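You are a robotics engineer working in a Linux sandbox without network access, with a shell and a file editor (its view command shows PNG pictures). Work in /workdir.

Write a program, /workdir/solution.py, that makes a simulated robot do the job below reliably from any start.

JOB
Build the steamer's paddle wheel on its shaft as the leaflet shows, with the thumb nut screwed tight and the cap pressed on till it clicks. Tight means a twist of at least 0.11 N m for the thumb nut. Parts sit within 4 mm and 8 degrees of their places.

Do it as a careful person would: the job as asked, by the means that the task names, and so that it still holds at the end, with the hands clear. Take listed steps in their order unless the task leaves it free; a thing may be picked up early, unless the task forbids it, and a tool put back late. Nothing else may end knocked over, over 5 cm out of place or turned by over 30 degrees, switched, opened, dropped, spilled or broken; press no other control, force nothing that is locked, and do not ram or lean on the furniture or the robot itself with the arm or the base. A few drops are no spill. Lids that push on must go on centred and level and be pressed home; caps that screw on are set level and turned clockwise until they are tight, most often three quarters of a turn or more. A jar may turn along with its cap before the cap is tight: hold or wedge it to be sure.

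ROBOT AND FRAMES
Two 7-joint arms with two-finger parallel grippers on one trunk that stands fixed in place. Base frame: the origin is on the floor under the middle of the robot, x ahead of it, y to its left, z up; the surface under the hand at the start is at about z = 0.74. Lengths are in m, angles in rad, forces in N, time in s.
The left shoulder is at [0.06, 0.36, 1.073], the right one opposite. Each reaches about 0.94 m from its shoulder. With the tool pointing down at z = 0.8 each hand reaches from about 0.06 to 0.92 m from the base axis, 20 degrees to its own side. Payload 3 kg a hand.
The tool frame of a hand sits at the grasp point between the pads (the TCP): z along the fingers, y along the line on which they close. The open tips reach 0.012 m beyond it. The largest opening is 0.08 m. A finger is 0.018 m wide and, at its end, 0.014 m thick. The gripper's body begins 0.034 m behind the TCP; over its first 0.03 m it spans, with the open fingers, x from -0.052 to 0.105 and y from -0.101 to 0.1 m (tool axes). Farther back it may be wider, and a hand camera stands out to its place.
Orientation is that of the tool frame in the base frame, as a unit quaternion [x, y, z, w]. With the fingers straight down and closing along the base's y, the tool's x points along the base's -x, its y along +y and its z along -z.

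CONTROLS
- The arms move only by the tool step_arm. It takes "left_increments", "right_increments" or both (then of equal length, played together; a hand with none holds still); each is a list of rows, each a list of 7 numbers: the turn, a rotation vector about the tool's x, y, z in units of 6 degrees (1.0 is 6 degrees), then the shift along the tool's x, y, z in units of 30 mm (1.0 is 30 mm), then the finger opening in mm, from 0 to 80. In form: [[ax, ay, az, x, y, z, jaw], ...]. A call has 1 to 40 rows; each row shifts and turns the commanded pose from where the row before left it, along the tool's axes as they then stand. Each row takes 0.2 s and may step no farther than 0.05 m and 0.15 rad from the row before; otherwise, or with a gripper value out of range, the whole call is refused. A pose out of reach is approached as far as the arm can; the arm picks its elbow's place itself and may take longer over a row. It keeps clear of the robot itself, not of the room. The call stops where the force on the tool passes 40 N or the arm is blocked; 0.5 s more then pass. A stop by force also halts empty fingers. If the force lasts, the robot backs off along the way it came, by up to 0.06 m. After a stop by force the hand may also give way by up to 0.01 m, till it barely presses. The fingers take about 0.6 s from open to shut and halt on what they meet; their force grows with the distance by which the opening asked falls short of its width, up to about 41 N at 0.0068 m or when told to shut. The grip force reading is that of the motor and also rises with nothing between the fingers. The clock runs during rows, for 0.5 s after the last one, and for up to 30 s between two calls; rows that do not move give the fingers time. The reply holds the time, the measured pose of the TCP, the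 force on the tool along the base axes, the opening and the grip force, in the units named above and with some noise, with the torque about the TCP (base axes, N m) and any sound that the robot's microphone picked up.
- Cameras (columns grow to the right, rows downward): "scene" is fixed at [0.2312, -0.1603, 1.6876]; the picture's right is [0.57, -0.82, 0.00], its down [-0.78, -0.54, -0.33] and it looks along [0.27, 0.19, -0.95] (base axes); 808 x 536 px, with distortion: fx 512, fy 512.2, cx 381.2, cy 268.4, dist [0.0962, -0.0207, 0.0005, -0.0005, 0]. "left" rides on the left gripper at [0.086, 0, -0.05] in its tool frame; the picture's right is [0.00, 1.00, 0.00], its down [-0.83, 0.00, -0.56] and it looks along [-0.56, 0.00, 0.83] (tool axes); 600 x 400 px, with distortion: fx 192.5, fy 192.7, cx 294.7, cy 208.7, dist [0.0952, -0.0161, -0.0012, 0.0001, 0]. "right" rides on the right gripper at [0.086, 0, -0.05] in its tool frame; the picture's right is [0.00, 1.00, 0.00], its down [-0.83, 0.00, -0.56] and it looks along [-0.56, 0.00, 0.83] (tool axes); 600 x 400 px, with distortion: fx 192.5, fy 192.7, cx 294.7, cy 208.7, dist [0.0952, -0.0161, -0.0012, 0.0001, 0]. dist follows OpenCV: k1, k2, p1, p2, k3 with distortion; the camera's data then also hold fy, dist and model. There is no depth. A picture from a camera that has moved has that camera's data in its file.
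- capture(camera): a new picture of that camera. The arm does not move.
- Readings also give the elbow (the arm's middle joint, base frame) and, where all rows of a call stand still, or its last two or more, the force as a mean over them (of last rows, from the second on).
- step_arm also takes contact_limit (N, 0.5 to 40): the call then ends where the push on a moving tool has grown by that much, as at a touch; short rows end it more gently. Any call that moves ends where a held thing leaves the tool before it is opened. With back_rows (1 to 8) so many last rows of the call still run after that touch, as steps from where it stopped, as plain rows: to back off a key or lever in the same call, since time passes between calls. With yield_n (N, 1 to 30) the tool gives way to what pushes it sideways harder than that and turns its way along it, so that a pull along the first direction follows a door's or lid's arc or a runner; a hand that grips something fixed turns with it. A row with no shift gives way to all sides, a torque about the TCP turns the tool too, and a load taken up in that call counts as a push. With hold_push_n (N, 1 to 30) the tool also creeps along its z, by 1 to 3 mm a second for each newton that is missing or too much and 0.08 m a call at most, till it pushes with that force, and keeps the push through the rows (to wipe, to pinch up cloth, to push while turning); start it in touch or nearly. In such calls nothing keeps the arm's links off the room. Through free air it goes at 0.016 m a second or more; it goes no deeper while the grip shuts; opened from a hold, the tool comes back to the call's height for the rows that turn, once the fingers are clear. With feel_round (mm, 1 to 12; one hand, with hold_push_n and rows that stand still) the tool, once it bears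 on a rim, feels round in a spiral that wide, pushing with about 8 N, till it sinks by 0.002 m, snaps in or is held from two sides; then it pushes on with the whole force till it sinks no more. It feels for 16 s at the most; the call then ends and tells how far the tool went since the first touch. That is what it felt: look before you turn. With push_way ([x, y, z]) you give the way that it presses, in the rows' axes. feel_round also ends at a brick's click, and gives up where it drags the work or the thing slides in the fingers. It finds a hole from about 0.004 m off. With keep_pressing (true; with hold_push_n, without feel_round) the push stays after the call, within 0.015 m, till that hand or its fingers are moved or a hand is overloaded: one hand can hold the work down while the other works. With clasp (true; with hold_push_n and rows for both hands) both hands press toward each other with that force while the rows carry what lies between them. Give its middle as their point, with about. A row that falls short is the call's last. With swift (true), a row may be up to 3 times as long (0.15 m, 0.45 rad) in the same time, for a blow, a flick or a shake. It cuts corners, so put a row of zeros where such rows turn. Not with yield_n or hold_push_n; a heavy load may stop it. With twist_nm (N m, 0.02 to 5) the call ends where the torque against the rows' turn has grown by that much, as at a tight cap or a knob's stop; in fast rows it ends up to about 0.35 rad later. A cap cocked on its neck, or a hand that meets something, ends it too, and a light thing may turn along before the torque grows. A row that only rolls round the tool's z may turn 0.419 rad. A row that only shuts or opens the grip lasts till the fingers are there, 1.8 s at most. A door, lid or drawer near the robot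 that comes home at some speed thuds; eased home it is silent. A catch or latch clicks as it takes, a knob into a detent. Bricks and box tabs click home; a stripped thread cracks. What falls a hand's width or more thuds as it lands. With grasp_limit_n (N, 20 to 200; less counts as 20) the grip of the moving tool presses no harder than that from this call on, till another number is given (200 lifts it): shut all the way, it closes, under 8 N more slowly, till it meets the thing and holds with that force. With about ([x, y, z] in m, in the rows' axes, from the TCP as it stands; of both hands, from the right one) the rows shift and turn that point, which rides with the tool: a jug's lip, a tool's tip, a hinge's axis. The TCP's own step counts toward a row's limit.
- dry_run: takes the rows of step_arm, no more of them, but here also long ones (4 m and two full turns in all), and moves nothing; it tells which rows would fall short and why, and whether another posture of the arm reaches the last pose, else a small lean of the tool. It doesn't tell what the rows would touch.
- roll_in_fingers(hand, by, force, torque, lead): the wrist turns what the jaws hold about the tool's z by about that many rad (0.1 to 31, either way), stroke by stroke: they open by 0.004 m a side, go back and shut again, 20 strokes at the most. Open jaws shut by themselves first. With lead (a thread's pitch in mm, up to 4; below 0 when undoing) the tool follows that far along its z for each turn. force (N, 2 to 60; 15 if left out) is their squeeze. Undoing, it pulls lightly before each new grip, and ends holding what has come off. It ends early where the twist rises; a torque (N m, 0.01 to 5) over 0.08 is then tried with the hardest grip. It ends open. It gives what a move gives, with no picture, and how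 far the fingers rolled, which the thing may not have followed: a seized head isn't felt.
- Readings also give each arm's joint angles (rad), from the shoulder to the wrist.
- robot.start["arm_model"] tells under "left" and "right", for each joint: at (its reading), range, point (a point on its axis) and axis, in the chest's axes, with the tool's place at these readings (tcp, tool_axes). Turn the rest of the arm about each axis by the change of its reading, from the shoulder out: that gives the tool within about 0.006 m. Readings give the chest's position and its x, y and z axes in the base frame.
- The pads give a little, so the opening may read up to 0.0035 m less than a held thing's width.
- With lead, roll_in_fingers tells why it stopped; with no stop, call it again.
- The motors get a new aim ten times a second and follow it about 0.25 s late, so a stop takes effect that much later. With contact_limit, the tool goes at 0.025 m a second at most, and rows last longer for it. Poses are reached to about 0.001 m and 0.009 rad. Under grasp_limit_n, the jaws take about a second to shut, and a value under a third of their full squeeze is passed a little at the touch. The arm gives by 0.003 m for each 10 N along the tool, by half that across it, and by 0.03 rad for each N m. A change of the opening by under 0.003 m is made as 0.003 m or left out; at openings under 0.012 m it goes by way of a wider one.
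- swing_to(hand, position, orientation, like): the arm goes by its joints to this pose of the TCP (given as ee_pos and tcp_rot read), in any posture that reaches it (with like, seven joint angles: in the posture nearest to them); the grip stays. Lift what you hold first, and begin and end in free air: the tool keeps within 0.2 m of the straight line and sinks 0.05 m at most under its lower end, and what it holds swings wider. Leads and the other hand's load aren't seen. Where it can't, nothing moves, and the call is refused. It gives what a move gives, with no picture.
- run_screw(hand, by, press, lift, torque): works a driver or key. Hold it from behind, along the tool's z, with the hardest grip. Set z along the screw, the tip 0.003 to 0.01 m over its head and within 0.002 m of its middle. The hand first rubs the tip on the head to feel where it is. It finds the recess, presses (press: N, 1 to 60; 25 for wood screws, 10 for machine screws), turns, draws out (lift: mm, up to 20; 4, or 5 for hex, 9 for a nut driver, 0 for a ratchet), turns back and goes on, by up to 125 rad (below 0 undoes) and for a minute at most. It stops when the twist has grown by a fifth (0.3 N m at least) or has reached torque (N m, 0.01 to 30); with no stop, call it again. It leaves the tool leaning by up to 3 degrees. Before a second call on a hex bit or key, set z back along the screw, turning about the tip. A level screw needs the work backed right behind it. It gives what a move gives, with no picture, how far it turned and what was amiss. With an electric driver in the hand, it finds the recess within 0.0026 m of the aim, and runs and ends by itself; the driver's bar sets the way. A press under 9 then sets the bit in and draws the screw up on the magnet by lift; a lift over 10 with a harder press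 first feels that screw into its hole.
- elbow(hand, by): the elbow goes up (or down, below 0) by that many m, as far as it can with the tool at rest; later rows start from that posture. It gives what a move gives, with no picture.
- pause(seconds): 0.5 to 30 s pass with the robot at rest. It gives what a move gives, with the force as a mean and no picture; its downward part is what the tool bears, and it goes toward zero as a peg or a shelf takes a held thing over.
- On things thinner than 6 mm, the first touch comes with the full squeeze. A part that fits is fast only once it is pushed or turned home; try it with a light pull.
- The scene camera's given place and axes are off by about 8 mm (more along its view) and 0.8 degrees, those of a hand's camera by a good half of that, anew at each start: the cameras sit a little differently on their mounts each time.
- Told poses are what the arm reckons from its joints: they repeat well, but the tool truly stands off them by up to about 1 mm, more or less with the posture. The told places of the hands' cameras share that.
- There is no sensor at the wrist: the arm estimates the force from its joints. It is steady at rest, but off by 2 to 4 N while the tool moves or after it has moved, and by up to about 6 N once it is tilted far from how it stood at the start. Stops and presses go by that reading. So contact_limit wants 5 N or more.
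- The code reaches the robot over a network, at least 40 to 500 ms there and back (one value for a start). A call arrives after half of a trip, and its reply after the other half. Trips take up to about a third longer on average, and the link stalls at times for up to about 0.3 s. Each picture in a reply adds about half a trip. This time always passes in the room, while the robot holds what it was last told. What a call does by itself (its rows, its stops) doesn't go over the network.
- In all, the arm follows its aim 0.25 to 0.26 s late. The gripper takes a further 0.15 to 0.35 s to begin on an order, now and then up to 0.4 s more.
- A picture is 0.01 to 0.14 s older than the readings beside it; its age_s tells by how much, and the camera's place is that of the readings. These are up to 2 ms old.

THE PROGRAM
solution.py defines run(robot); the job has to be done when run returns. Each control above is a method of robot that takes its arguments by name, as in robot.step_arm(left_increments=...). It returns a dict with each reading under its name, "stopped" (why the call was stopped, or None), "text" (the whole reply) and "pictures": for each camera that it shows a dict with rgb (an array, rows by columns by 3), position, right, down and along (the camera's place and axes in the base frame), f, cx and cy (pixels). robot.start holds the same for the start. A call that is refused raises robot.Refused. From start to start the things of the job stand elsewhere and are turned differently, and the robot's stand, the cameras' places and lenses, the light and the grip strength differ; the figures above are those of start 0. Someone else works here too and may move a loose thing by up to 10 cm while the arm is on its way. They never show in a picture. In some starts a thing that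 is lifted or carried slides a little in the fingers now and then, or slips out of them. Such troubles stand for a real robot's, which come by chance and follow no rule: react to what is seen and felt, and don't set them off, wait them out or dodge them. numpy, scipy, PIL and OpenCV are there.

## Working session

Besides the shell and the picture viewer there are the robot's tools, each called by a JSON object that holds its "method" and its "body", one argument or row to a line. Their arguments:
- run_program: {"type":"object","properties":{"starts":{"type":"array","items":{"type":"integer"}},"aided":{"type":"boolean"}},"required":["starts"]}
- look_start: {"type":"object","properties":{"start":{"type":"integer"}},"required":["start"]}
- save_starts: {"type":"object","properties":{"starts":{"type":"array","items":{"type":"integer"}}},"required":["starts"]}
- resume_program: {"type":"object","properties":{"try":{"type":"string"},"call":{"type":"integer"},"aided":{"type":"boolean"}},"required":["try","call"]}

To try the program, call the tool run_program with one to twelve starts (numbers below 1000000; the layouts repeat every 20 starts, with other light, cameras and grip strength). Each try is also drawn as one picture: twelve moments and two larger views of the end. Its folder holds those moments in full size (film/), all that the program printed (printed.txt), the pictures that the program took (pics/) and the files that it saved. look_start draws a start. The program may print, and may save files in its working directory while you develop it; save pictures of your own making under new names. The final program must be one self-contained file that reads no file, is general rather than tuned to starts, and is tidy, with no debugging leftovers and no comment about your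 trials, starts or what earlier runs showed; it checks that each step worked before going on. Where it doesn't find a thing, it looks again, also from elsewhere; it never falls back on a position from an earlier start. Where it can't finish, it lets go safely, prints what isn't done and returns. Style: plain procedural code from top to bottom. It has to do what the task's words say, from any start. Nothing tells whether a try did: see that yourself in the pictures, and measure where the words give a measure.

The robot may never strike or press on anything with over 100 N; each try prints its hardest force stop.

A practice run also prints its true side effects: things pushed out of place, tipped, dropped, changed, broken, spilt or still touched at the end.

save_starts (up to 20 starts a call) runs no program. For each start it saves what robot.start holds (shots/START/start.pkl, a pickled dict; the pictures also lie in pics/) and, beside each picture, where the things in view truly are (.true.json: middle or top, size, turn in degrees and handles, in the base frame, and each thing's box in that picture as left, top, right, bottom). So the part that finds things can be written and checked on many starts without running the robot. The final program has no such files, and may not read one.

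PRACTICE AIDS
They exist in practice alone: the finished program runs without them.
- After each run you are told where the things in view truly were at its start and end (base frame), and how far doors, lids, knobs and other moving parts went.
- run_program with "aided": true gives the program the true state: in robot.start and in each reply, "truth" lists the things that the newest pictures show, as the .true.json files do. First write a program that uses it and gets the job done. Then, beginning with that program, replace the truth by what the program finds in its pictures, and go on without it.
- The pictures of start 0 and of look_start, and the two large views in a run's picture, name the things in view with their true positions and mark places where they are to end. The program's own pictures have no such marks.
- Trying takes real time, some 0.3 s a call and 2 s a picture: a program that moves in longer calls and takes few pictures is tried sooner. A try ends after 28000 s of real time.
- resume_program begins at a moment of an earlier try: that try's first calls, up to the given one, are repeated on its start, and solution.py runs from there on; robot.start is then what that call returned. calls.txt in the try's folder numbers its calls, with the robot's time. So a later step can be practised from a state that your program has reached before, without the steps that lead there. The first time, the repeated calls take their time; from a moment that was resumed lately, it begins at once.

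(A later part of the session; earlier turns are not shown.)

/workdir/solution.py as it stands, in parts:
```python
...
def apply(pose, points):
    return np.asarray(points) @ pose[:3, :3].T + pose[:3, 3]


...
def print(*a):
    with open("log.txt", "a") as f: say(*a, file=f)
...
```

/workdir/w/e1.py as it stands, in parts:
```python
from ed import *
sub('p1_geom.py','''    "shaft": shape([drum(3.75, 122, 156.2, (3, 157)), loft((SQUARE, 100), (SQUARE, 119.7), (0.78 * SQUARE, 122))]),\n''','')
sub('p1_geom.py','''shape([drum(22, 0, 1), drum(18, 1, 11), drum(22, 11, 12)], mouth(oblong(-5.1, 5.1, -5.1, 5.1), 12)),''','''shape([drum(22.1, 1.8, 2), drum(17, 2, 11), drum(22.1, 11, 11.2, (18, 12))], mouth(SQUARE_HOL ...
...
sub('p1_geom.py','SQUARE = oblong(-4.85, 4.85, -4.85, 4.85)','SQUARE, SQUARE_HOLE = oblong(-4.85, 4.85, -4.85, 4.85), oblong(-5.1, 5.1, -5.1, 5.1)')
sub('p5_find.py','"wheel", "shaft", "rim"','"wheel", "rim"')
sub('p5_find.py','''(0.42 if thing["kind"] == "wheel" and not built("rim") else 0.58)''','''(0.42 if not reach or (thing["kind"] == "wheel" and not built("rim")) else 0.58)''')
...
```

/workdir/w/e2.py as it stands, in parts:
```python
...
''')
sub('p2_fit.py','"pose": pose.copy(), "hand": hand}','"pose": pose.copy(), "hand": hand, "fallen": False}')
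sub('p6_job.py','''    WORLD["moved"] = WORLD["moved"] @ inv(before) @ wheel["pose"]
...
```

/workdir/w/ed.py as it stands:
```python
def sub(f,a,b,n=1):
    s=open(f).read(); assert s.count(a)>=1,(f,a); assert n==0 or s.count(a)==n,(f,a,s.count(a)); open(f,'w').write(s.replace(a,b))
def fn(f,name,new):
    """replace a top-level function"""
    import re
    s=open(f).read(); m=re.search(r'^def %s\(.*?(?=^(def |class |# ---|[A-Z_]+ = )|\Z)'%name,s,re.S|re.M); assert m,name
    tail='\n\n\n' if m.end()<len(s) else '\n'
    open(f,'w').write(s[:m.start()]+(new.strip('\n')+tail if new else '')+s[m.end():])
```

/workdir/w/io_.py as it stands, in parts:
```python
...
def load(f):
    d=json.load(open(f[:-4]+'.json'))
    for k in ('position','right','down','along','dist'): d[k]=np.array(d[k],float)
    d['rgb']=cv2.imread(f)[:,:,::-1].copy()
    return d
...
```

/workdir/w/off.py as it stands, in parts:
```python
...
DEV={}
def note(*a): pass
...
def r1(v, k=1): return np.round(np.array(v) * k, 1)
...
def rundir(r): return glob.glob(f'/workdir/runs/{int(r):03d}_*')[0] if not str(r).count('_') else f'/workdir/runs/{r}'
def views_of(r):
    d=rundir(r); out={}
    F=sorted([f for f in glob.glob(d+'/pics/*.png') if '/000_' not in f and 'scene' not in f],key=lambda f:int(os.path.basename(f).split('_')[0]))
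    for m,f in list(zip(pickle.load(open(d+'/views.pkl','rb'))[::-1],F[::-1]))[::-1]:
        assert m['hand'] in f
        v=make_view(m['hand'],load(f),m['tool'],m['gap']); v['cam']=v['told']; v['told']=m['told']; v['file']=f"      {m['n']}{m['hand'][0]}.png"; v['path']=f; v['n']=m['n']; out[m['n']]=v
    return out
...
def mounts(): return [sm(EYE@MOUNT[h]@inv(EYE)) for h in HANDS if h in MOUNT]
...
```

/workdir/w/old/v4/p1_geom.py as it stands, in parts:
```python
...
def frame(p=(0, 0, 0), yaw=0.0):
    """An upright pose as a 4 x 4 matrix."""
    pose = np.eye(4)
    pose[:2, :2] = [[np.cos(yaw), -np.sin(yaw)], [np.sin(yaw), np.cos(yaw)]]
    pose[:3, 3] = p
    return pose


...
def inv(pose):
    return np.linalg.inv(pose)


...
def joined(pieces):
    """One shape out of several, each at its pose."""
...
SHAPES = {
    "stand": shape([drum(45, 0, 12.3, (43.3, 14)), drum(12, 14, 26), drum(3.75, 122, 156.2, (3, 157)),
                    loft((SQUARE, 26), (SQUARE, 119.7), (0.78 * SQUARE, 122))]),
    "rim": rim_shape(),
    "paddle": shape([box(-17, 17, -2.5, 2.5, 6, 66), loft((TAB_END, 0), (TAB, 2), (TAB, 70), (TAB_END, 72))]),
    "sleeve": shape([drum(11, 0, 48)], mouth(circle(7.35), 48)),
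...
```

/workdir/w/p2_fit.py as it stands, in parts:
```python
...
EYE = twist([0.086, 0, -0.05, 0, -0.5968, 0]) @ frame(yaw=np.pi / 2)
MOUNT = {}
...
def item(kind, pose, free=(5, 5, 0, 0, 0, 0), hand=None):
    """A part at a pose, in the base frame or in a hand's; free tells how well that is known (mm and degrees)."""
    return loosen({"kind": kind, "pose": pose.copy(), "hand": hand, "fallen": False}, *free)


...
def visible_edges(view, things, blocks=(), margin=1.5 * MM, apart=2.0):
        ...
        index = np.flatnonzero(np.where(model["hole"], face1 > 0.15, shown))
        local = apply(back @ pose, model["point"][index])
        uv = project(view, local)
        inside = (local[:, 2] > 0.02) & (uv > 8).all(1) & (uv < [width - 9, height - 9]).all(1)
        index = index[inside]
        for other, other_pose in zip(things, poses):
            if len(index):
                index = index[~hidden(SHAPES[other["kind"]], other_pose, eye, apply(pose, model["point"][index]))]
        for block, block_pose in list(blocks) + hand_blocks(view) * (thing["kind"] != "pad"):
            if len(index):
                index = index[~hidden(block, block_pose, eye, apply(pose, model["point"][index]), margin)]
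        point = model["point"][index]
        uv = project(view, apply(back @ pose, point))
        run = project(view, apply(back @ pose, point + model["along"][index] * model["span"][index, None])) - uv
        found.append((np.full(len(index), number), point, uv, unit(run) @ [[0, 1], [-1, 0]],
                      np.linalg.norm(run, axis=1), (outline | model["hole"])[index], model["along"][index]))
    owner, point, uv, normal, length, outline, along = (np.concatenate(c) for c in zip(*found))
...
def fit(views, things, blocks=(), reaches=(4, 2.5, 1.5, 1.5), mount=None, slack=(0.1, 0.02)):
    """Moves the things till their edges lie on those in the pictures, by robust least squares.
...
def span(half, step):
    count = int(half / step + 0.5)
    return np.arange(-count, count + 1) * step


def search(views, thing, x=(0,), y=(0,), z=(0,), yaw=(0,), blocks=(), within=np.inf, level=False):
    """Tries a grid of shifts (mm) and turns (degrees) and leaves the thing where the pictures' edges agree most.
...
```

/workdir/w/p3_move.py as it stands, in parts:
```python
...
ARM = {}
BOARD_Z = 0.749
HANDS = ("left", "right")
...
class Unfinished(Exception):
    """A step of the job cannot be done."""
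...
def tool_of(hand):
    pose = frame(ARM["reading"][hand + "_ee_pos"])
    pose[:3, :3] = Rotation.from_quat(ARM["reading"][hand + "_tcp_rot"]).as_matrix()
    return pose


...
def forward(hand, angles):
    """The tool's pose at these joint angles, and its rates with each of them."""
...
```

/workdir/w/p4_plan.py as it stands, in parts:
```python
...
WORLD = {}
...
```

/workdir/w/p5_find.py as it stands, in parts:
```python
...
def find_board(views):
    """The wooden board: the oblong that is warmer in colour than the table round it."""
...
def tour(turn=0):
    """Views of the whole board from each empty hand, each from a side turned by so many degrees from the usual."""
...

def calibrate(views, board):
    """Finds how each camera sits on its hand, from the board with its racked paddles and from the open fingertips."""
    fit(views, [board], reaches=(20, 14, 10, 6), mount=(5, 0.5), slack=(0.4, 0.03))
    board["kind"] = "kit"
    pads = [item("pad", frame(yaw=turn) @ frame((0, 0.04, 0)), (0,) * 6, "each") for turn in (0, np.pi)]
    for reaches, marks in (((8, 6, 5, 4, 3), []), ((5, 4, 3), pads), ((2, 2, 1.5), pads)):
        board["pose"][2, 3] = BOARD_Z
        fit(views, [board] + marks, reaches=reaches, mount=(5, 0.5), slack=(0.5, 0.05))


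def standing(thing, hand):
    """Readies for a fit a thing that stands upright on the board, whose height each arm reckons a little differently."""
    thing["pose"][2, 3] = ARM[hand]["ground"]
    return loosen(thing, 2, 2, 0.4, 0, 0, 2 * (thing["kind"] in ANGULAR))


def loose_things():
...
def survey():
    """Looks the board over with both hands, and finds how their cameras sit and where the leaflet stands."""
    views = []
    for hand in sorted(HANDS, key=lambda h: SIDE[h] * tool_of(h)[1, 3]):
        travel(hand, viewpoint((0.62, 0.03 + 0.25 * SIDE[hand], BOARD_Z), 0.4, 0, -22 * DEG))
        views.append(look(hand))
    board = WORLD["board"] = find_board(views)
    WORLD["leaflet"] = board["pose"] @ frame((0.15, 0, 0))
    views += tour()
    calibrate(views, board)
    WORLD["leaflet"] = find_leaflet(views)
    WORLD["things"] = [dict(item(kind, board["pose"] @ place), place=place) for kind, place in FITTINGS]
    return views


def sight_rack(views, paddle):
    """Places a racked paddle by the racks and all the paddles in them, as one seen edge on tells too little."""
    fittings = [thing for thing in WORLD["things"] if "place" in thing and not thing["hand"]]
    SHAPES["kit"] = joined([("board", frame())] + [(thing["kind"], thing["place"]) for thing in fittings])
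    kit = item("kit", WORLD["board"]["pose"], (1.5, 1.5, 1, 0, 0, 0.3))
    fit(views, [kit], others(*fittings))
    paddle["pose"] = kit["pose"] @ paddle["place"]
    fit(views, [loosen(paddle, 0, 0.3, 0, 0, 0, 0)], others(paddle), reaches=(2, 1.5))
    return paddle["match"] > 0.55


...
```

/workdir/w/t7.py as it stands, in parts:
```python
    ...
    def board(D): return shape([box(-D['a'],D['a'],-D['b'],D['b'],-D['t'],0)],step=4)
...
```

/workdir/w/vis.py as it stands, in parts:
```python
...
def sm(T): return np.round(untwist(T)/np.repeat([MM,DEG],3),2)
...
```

View /workdir/w/a.png

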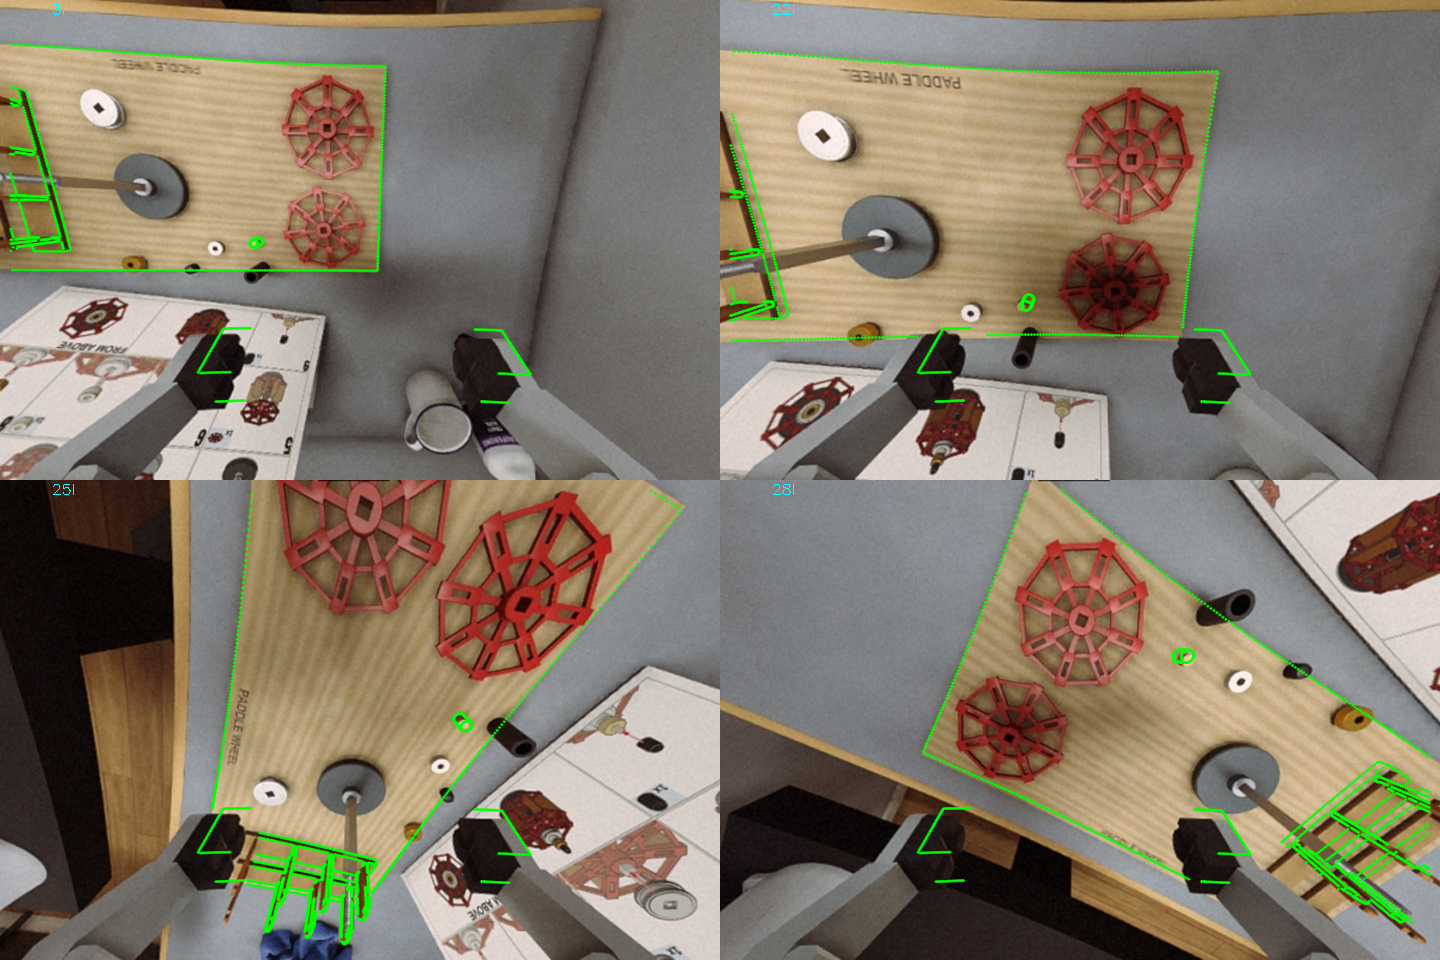

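```bash
cd /workdir/w; python3 - <<'EOF'
from ed import *
sub('p1_geom.py','''SHAPES["kit"] = joined(''','''SHAPES["pads"] = joined([("pad", frame(yaw=turn) @ frame((0, 0.04, 0))) for turn in (0, np.pi)])
SHAPES["kit"] = joined(''')
sub('p2_fit.py','thing["kind"] != "pad"','thing["kind"] != "pads"')
fn('p5_find.py','calibrate','''def calibrate(views, board):
    """Finds how each camera sits on its hand, from the open fingertips and from the board with its racked paddles."""
    for hand in HANDS:
        pads, MOUNT[hand] = item("pads", frame(), hand=hand), np.eye(4)
        search([view for view in views if view["hand"] == hand], pads, span(14, 1), span(12, 1), span(15, 1))
        MOUNT[hand] = inv(pads["pose"] @ EYE) @ EYE
    note("seed", [sm(EYE @ MOUNT[h] @ inv(EYE))[:3] for h in HANDS])  #DEV
    board["kind"] = "board"
    fit(views, [board], reaches=(14, 10, 6, 4), mount=(0.3, 0.5), slack=(0.4, 0.03))
    board["kind"], pads = "kit", item("pads", frame(), (0,) * 6, "each")
    for reaches in ((5, 4, 3), (2, 2, 1.5)):
        board["pose"][2, 3] = BOARD_Z
        fit(views, [board, pads], reaches=reaches, mount=(2, 0.5), slack=(0.5, 0.05))
    note("calibrated", r1([board["match"], pads["match"]], 100))  #DEV
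    return min(board["match"], pads["match"] - 0.05) > 0.75
''')
EOF
cat > t72.py <<'EOF'
from off import *
import off
off.sm=sm; out=[]; off.note=lambda *a: out.append(a)
D=sorted(d for p in sys.argv[2:] for d in glob.glob('../runs/'+p+'*'))
for d in D[int(sys.argv[1])::2]:
    r=os.path.basename(d); V=views_of(r); vs=[V[n] for n in sorted(V)[:8]]; MOUNT.clear(); out.clear(); t=time.time()
    b=find_board(vs[:2]); ok=calibrate(vs,b); new=np.array(mounts())
    old=pickle.load(open(sorted(glob.glob(d+'/state_*.pkl'))[0],'rb'))[1]; MOUNT.update(old)
    print(r[-3:],ok,out[1][1],'seed err',abs(np.array(out[0][1])-new[:,:3]).max(1).round(1),'vs old',abs(new-mounts())[:,:3].max(1).round(1),f'{time.time()-t:.0f}s',flush=True)
EOF
export OMP_NUM_THREADS=1 OPENBLAS_NUM_THREADS=1; (python3 t72.py 0 031 027 > o1.txt &  python3 t72.py 1 031 027 > o2.txt; wait); cat o1.txt o2.txt
```

```text
400 True [90.7 90.8] seed err [0.5 0.5] vs old [0. 0.] 5s
402 True [88.6 92.8] seed err [1.5 0.5] vs old [0. 0.] 4s
404 True [83.6 95.8] seed err [0.2 1.4] vs old [4.  0.1] 4s
406 True [90.1 96. ] seed err [0.4 0.7] vs old [0. 0.] 5s
408 True [87.9 93.2] seed err [0.5 1.1] vs old [0. 0.] 5s
410 True [88.6 96.6] seed err [0.1 0.6] vs old [0. 0.] 5s
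412 True [83.9 94. ] seed err [0.8 0.7] vs old [0. 0.] 5s
414 True [89.8 95.1] seed err [0.1 0.5] vs old [0. 0.] 5s
416 True [90.5 96.1] seed err [0.3 0.7] vs old [0. 0.] 5s
418 True [88.5 96.4] seed err [0.4 0.4] vs old [0.1 0. ] 5s
420 True [87.6 94. ] seed err [1. 1.] vs old [0.1 0. ] 4s
424 True [87.8 93.3] seed err [0.6 0.7] vs old [0. 0.] 4s
401 True [88.1 94.8] seed err [0.4 0.6] vs old [0. 0.] 5s
403 True [84.3 93.7] seed err [0.6 0.5] vs old [0. 0.] 4s
405 True [88.5 94.4] seed err [0.7 0.2] vs old [0. 0.] 5s
407 True [88.8 96.5] seed err [0.4 0.9] vs old [0. 0.] 5s
409 True [84.5 94.8] seed err [0.6 0.2] vs old [0. 0.] 5s
411 True [88.3 95.3] seed err [0.4 1.3] vs old [0. 0.] 4s
413 True [88.9 96.1] seed err [0.4 0.1] vs old [0. 0.] 5s
415 True [78.4 94. ] seed err [0.7 0.8] vs old [0.1 1.5] 5s
417 True [89.2 94.4] seed err [0.2 0.5] vs old [5.  0.1] 5s
419 True [90.4 93.5] seed err [0.7 1. ] vs old [0. 0.] 5s
422 True [90.1 94.9] seed err [0.4 0.7] vs old [0. 0.] 4s
425 True [88.9 96. ] seed err [0.4 0.3] vs old [0. 0.] 4s
```

```bash
cd /workdir/w; python3 - <<'EOF'
from ed import *
sub('p5_find.py','span(14, 1), span(12, 1), span(15, 1))','span(15, 1), span(12, 1), span(18, 1))')
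sub('p5_find.py','''    return min(board["match"], pads["match"] - 0.05) > 0.75
''','''    return board["match"] > 0.6 and pads["match"] > 0.8
''')
sub('p5_find.py','''    views += tour()
    calibrate(views, board)
''','''    for turn in (0, 35, -35):
        views += tour(turn)
        if calibrate(views, board):
            break
    else:
        raise Unfinished("the board and the fingertips are not seen clearly")
''')
EOF
ls ../runs/031_start414/film; cat > t73.py <<'EOF'
from off import *
def st(r,n):
    arm,mount,world,_,_,reading=pickle.load(open(rundir(r)+f'/state_{n}.pkl','rb')); ARM.update(arm,reading=reading); MOUNT.update(mount); WORLD.update(world); SHAPES['wheel']=joined(WORLD['built'])
if __name__=='__main__':
    st('031_start414','sb403'); R=ARM['reading']
    for h in HANDS: print(h,R[h+'_joint angles'],R[h+'_elbow'],R[h+'_ee_pos'],r1(apply(tool_of(h),(0,0,-.2)),1000))
    p=forward('right',np.array([1.1,0.8,0,1.4,-1,.8,-1.4]))[0]; print(r1(p[:3,3],1000),r1(apply(p,(0,0,-.2)),1000)); print(r1(ARM['right']['point'],1000), ARM['right']['range'])
EOF
python3 t73.py
```

```text
00_0s.png
01_28s.png
02_80s.png
03_113s.png
04_144s.png
05_180s.png
06_225s.png
07_280s.png
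08_353s.png
09_469s.png
10_606s.png
11_718s.png
left [-0.194, -0.771, -0.007, 2.81, -0.003, 1.107, -0.195] [-0.098, 0.3299, 1.3569] [0.3599, 0.4205, 1.05] [ 360.7  420.9 1250. ]
right [0.995, 0.536, 0.035, 1.485, -0.796, 0.993, -1.674] [0.184, -0.1641, 1.3029] [0.5221, 0.2298, 1.0487] [ 397.4  249.9 1203.7]
[480.4 304.7 914.8] [ 342.3  299.7 1059.5]
[[  59.8 -359.9 1073.2]
 [  59.8 -359.9 1073.2]
 [  99.5 -354.5 1386.7]
 [ 179.4 -336.6 1376.2]
 [ 537.4 -255.8 1236.5]
 [ 537.4 -255.8 1236.5]
 [ 623.3 -236.2 1129.6]] [[-2.86234  2.86234]
 [-1.72788  1.72788]
 [-2.86234  2.86234]
 [ 0.10472  3.03687]
 [-2.86234  2.86234]
 [-0.57596  3.12414]
 [-3.64774  2.07694]]
```

View /workdir/runs/031_start414/film.png

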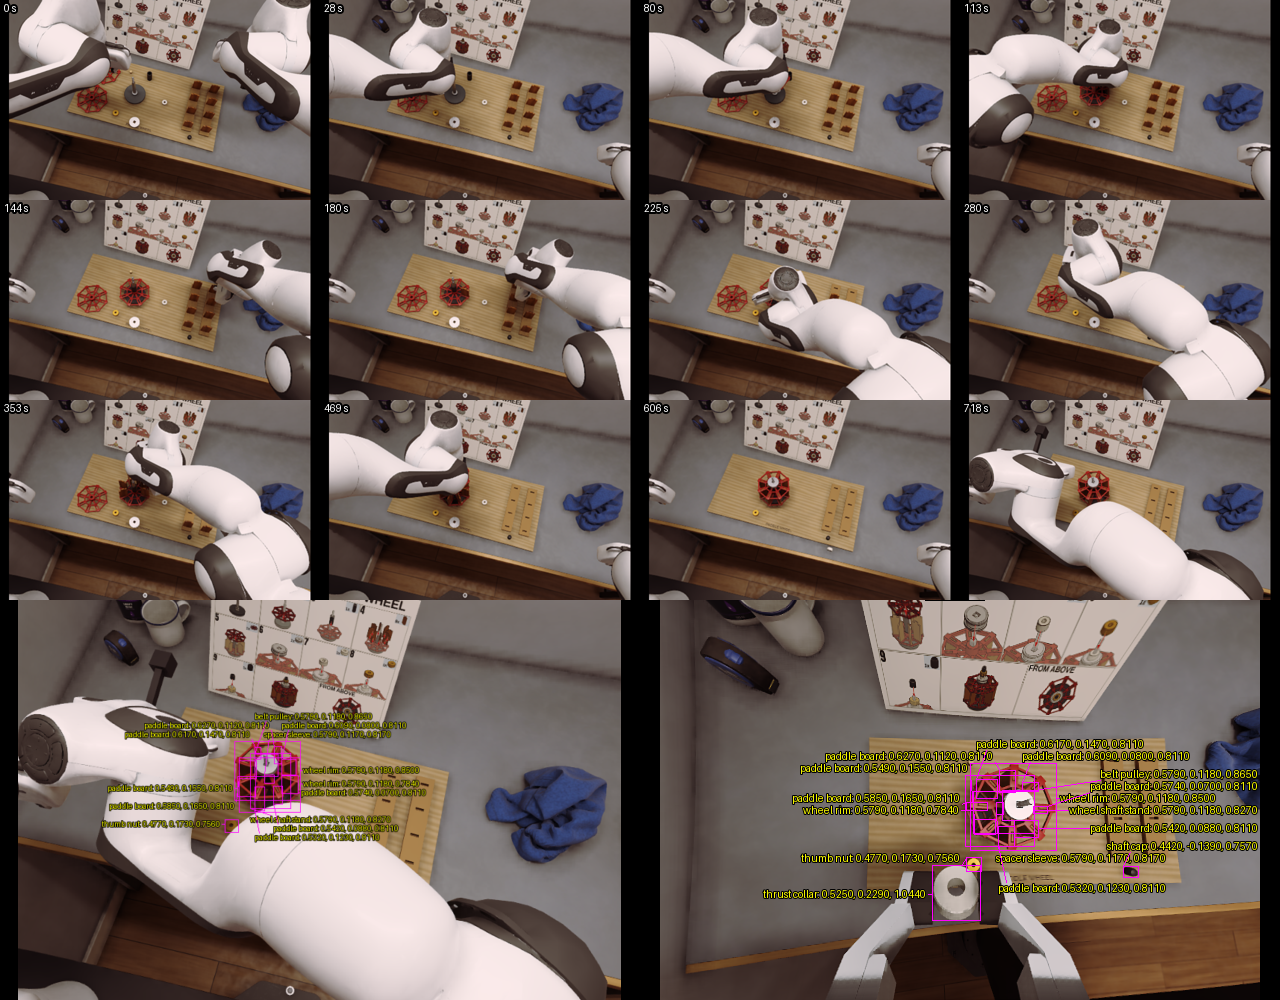

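```bash
cd /workdir/w; wc p?_*.py; cat p3_move.py p4_plan.py
```

```text
  191  1116  8151 p1_geom.py
  259  1774 13913 p2_fit.py
  153   838  6594 p3_move.py
   98   616  4187 p4_plan.py
  251  1597 12464 p5_find.py
  157  1168  9100 p6_lost.py
  642  3846 30512 p7_job.py
 1751 10955 84921 total


# ---------------------------------------------------------------- the arms

ARM = {}
BOARD_Z = 0.749
HANDS = ("left", "right")
SIDE = {"left": 1, "right": -1}


class Unfinished(Exception):
    """A step of the job cannot be done."""


class Setback(Exception):
    """Something is not as expected; the step can be tried again."""


def wake(robot):
    start = robot.start
    chest = frame(start["chest position"])
    ARM.update(robot=robot, reading=start)
    for hand in HANDS:
        model = start["arm_model"][hand]
        rest = frame(model["tcp"])
        rest[:3, :3] = Rotation.from_matrix(np.array(model["tool_axes"]).T).as_matrix()
        ARM[hand] = {"aim": tool_of(hand), "jaw": 80.0, "rest": chest @ rest, "at": np.array(model["at"]),
                     "range": np.array(model["range"]), "axis": unit(np.array(model["axis"])),
                     "point": apply(chest, model["point"]), "load": None, "ground": BOARD_Z}


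def other_hand(hand):
    return HANDS[hand == "left"]


def tool_of(hand):
    pose = frame(ARM["reading"][hand + "_ee_pos"])
    pose[:3, :3] = Rotation.from_quat(ARM["reading"][hand + "_tcp_rot"]).as_matrix()
    return pose


def gap_of(hand):
    return ARM["reading"][hand + "_finger_gap"]


def pointing(p, yaw, lean=0.0):
    """A tool pose, fingers down, facing along yaw with the camera behind; lean lowers the camera's side."""
    return frame(p, yaw) @ twist([0, 0, 0, 0, np.pi - lean, 0])


def forward(hand, angles):
    """The tool's pose at these joint angles, and its rates with each of them."""
    arm = ARM[hand]
    turns = Rotation.from_rotvec(arm["axis"] * (angles - arm["at"])[:, None]).as_matrix()
    pose, link, axes, points = np.eye(4), np.eye(4), [], []
    for turn, axis, point in zip(turns, arm["axis"], arm["point"]):
        axes.append(pose[:3, :3] @ axis)
        points.append(apply(pose, point))
        link[:3, :3], link[:3, 3] = turn, point - turn @ point
        pose = pose @ link
    pose = pose @ arm["rest"]
    return pose, np.vstack([np.cross(axes, pose[:3, 3] - points).T, np.array(axes).T])


def posture(hand, goal):
    """Joint angles that reach the goal with the elbow up and well within their ranges, or None."""
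    arm = ARM[hand]
    low, high = arm["range"].T
    offset = goal[:3, 3] - arm["point"][0]
    angles = np.array([np.arctan2(offset[1], offset[0]) * arm["axis"][0, 2], 0.3, 0, 1.9, 0, 0.9, 0])
    pose, rates = forward(hand, angles)
    roll = untwist(inv(pose) @ frame() @ np.block([[goal[:3, :3], pose[:3, 3:]], [np.zeros(3), 1]]))[5]
    angles[6] = roll * np.sign(rates[3:, 6] @ pose[:3, 2])
    moving = [0, 1, 3, 4, 5, 6]
    for _ in range(40):
        pose, rates = forward(hand, angles)
        miss = np.r_[goal[:3, 3] - pose[:3, 3], Rotation.from_matrix(goal[:3, :3] @ pose[:3, :3].T).as_rotvec()]
        if np.abs(miss).max() < 5e-4:
            middle = (low[6] + high[6]) / 2
            angles[6] = middle + wrap(angles[6] - middle)
            spare = np.where(np.arange(7) == 3, 0.05, 0.15)
            return angles if (angles > low + spare).all() and (angles < high - spare).all() and angles[3] > 0.75 else None
        rates = rates[:, moving]
        change = rates.T @ np.linalg.solve(rates @ rates.T + 1e-4 * np.eye(6), miss)
        angles[moving] += change / max(1, np.abs(change).max() / 0.4)
    return None


def strain(angles):
    """How awkward a posture is: stretched or folded, or with the wrist nearly straight or rolled far."""
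    excess = [3 * (1.3 - angles[3]), 8 * (angles[3] - 2.75), 2 * (0.45 - angles[5])]
    return (np.maximum(excess, 0) ** 2).sum() + 0.3 * angles[4] ** 2 + 0.03 * (angles[6] + np.pi / 4) ** 2


def call(control, hand, **options):
    """Runs one of the robot's own routines; the hand's aim is afterwards where it stands."""
    ARM["reading"] = reply = getattr(ARM["robot"], control)(hand=hand, **options)
    ARM[hand]["aim"] = tool_of(hand)
    return reply


def glide(hand, goal=None, jaw=None, pace=0.035, rest=0, **options):
    """Moves the tool along a straight line. Returns why it was stopped, or None."""
    arm = ARM[hand]
    start = arm["aim"]
    goal = start if goal is None else goal
    arm["jaw"] = arm["jaw"] if jaw is None else float(jaw)
    turn, shift = untwist(inv(start) @ goal)[3:], goal[:3, 3] - start[:3, 3]
    count = min(40 - rest, int(max(np.linalg.norm(shift) / pace, np.linalg.norm(turn) / 0.12)) + 1)
    rows = []
    for n in range(count):
        axes = start[:3, :3] @ Rotation.from_rotvec(turn * n / count).as_matrix()
        rows.append([*(turn / count / (6 * DEG)), *(axes.T @ shift / count / 0.03), arm["jaw"]])
    rows = [[float(x) for x in row] for row in rows] + [[0] * 6 + [arm["jaw"]]] * rest
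    ARM["reading"] = reply = ARM["robot"].step_arm(**{hand + "_increments": rows}, **options)
    miss = untwist(inv(goal) @ tool_of(hand))
    lost = reply["stopped"] or "hold_push_n" in options or np.abs(miss / np.repeat([3 * MM, 2 * DEG], 3)).max() > 1
    arm["aim"] = tool_of(hand) if lost else goal @ twist(miss * 0.5)
    return reply["stopped"]


def swing(hand, goal, halvings=2):
    """Goes through free air by the joints, into the elbow-up posture; a way that is refused is gone in halves."""
    angles = posture(hand, goal)
    if angles is None:
        raise Setback(f"the {hand} hand cannot reach {np.round(goal[:3, 3], 3)}")
    try:
        call("swing_to", hand, position=goal[:3, 3].tolist(), like=angles.tolist(),
             orientation=Rotation.from_matrix(goal[:3, :3]).as_quat().tolist())
    except ARM["robot"].Refused:
        note("refused", r1(ARM["reading"][hand + "_joint angles"], 1), r1(angles), halvings)  #DEV
        if not halvings:
            raise
        halfway = forward(hand, (ARM["reading"][hand + "_joint angles"] + angles) / 2)[0]
        swing(hand, raised(halfway, max(0, BOARD_Z + 0.3 - halfway[2, 3])), halvings - 1)
        swing(hand, goal, halvings - 1)


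def look(hand):
    """A new picture from the hand's camera, placed by the same readings that the moves go by."""
    view = make_view(hand, ARM["robot"].capture(camera=hand)["pictures"][hand], gap=gap_of(hand))
    view["tool"] = view["told"] @ inv(EYE)
    view["tool"][:3, 3] = tool_of(hand)[:3, 3]
    view["told"] = view["tool"] @ EYE
    return view


def viewpoint(target, distance, yaw, lean):
    """The tool pose from which the hand's camera has the target in the middle of its picture."""
    pose = pointing((0, 0, 0), yaw, lean)
    eye = pose @ EYE
    pose[:3, 3] = np.asarray(target) - distance * eye[:3, 2] - eye[:3, 3]
    return pose


# ---------------------------------------------------------------- room for the hand

FREE_Z = BOARD_Z + 0.18
WORLD = {}
BODY = [(-32, 32, -102, 102, -100, -34), (-52, 0, -30, 30, -100, -36), (30, 110, -26, 26, -85, -33),
        (-55, 55, -55, 55, -200, -100), (-95, 95, -95, 95, -300, -200)]
LEAFLET = np.array([(0.55 * h - 0.006, y, h) for h in np.arange(0, 0.27, 0.012) for y in span(0.26, 0.012)])


def hand_boxes(jaw):
    """The low and high corners of the boxes that hold the hand, in the tool's frame."""
    finger = [(-9, 9, jaw / 2, jaw / 2 + 15, -10, 12), (-11, 11, jaw / 2, jaw / 2 + 27, -36, -10)]
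    boxes = np.array(BODY + finger + [(x0, x1, -y1, -y0, z0, z1) for x0, x1, y0, y1, z0, z1 in finger]) * MM
    return boxes[:, 0::2], boxes[:, 1::2]


def built(kind):
    """The seats on the stand that hold a part of this kind."""
    return [seat for other, seat in WORLD["built"] if other == kind]


def others(*things):
    """The shape and pose of all else that is known to stand about."""
    return [(SHAPES[t["kind"]], t["pose"]) for t in WORLD["things"]
            if not t["hand"] and not any(t is thing for thing in things)]


def thinned(points):
    return points[np.unique(np.round(points / (4 * MM)), axis=0, return_index=True)[1]]


def obstacles(*but):
    """Points on and within everything that stands on the board, and on the leaflet behind it."""
    clouds = [apply(pose, model["point"] * (1, share, 1)) for model, pose in others(*but) for share in (1, 0.33)]
    return thinned(np.vstack(clouds + [apply(WORLD["leaflet"], LEAFLET)]))


def room(pose, jaw, points):
    """How far the hand at this pose is from the nearest of the points, and its body from the board."""
    low, high = hand_boxes(jaw)
    local = apply(inv(pose), points)
    local = local[(np.abs(local[:, :2]) < 0.15).all(1), None]
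    gaps = np.linalg.norm(np.maximum(np.maximum(low - local, local - high), 0), axis=2)
    lowest = pose[2, 3] + np.minimum(low * pose[2, :3], high * pose[2, :3]).sum(1)
    return min(gaps.min(initial=0.04), lowest[:len(BODY)].min() - BOARD_Z)


def cramp(pose, jaw, points):
    """How badly the hand lacks room at this pose."""
    clear = room(pose, jaw, points)
    return (max(0, 0.018 - clear) / 0.007) ** 2 if clear > 2.5 * MM else np.inf


def effort(hand, pose, jaw, points):
    """How bad a pose is to work at; infinite where it is out of reach or has no room."""
    tight = cramp(pose, jaw, points)
    angles = posture(hand, pose) if np.isfinite(tight) else None
    if angles is None or posture(hand, raised(pose, max(0.04, FREE_Z + 0.06 - pose[2, 3]))) is None:
        return np.inf
    return strain(angles) + tight


def hanging(hand, pose):
    """How far the hand and its load reach below the TCP."""
    load = ARM[hand]["load"]
    points = np.array([[0, 0, 0.015], [0.11, 0, -0.033]])
    if load:
        points = np.vstack([points, apply(load["pose"], SHAPES[load["kind"]]["point"])])
    return -(points @ pose[2, :3]).min()


def travel(hand, goal, jaw=None):
    """Goes up, across in the free air over the board, and down to the goal."""
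    start, ends = ARM[hand]["aim"], []
    for extra in np.arange(0, 0.1, 0.015):
        ends = [raised(p, max(0, FREE_Z + extra + hanging(hand, p) - p[2, 3])) for p in (start, goal)]
        first, last = (posture(hand, p) for p in ends)
        if first is None or last is None:
            break
        way = [forward(hand, first + t * (last - first))[0] for t in np.linspace(0.1, 0.9, 7)]
        leaflet = apply(WORLD["leaflet"], LEAFLET)
        if all(p[2, 3] - hanging(hand, p) > FREE_Z - 0.004 and room(p, 80, leaflet) > 0.005 for p in way):
            break
    if ends[0][2, 3] > start[2, 3] + 2 * MM:
        glide(hand, ends[0], pace=0.045)
    swing(hand, ends[1])
    if glide(hand, goal, jaw, contact_limit=12):
        raise Setback("the hand met something on its way down")


def take_turn(hand):
    """Parks the other hand out of this one's way."""
    ARM["busy"], other = hand, other_hand(hand)
    berth = pointing((0.36, 0.42 * SIDE[other], 1.05), 0)
    if np.linalg.norm(tool_of(other)[:3, 3] - berth[:3, 3]) > 0.02:
        travel(other, berth)
```

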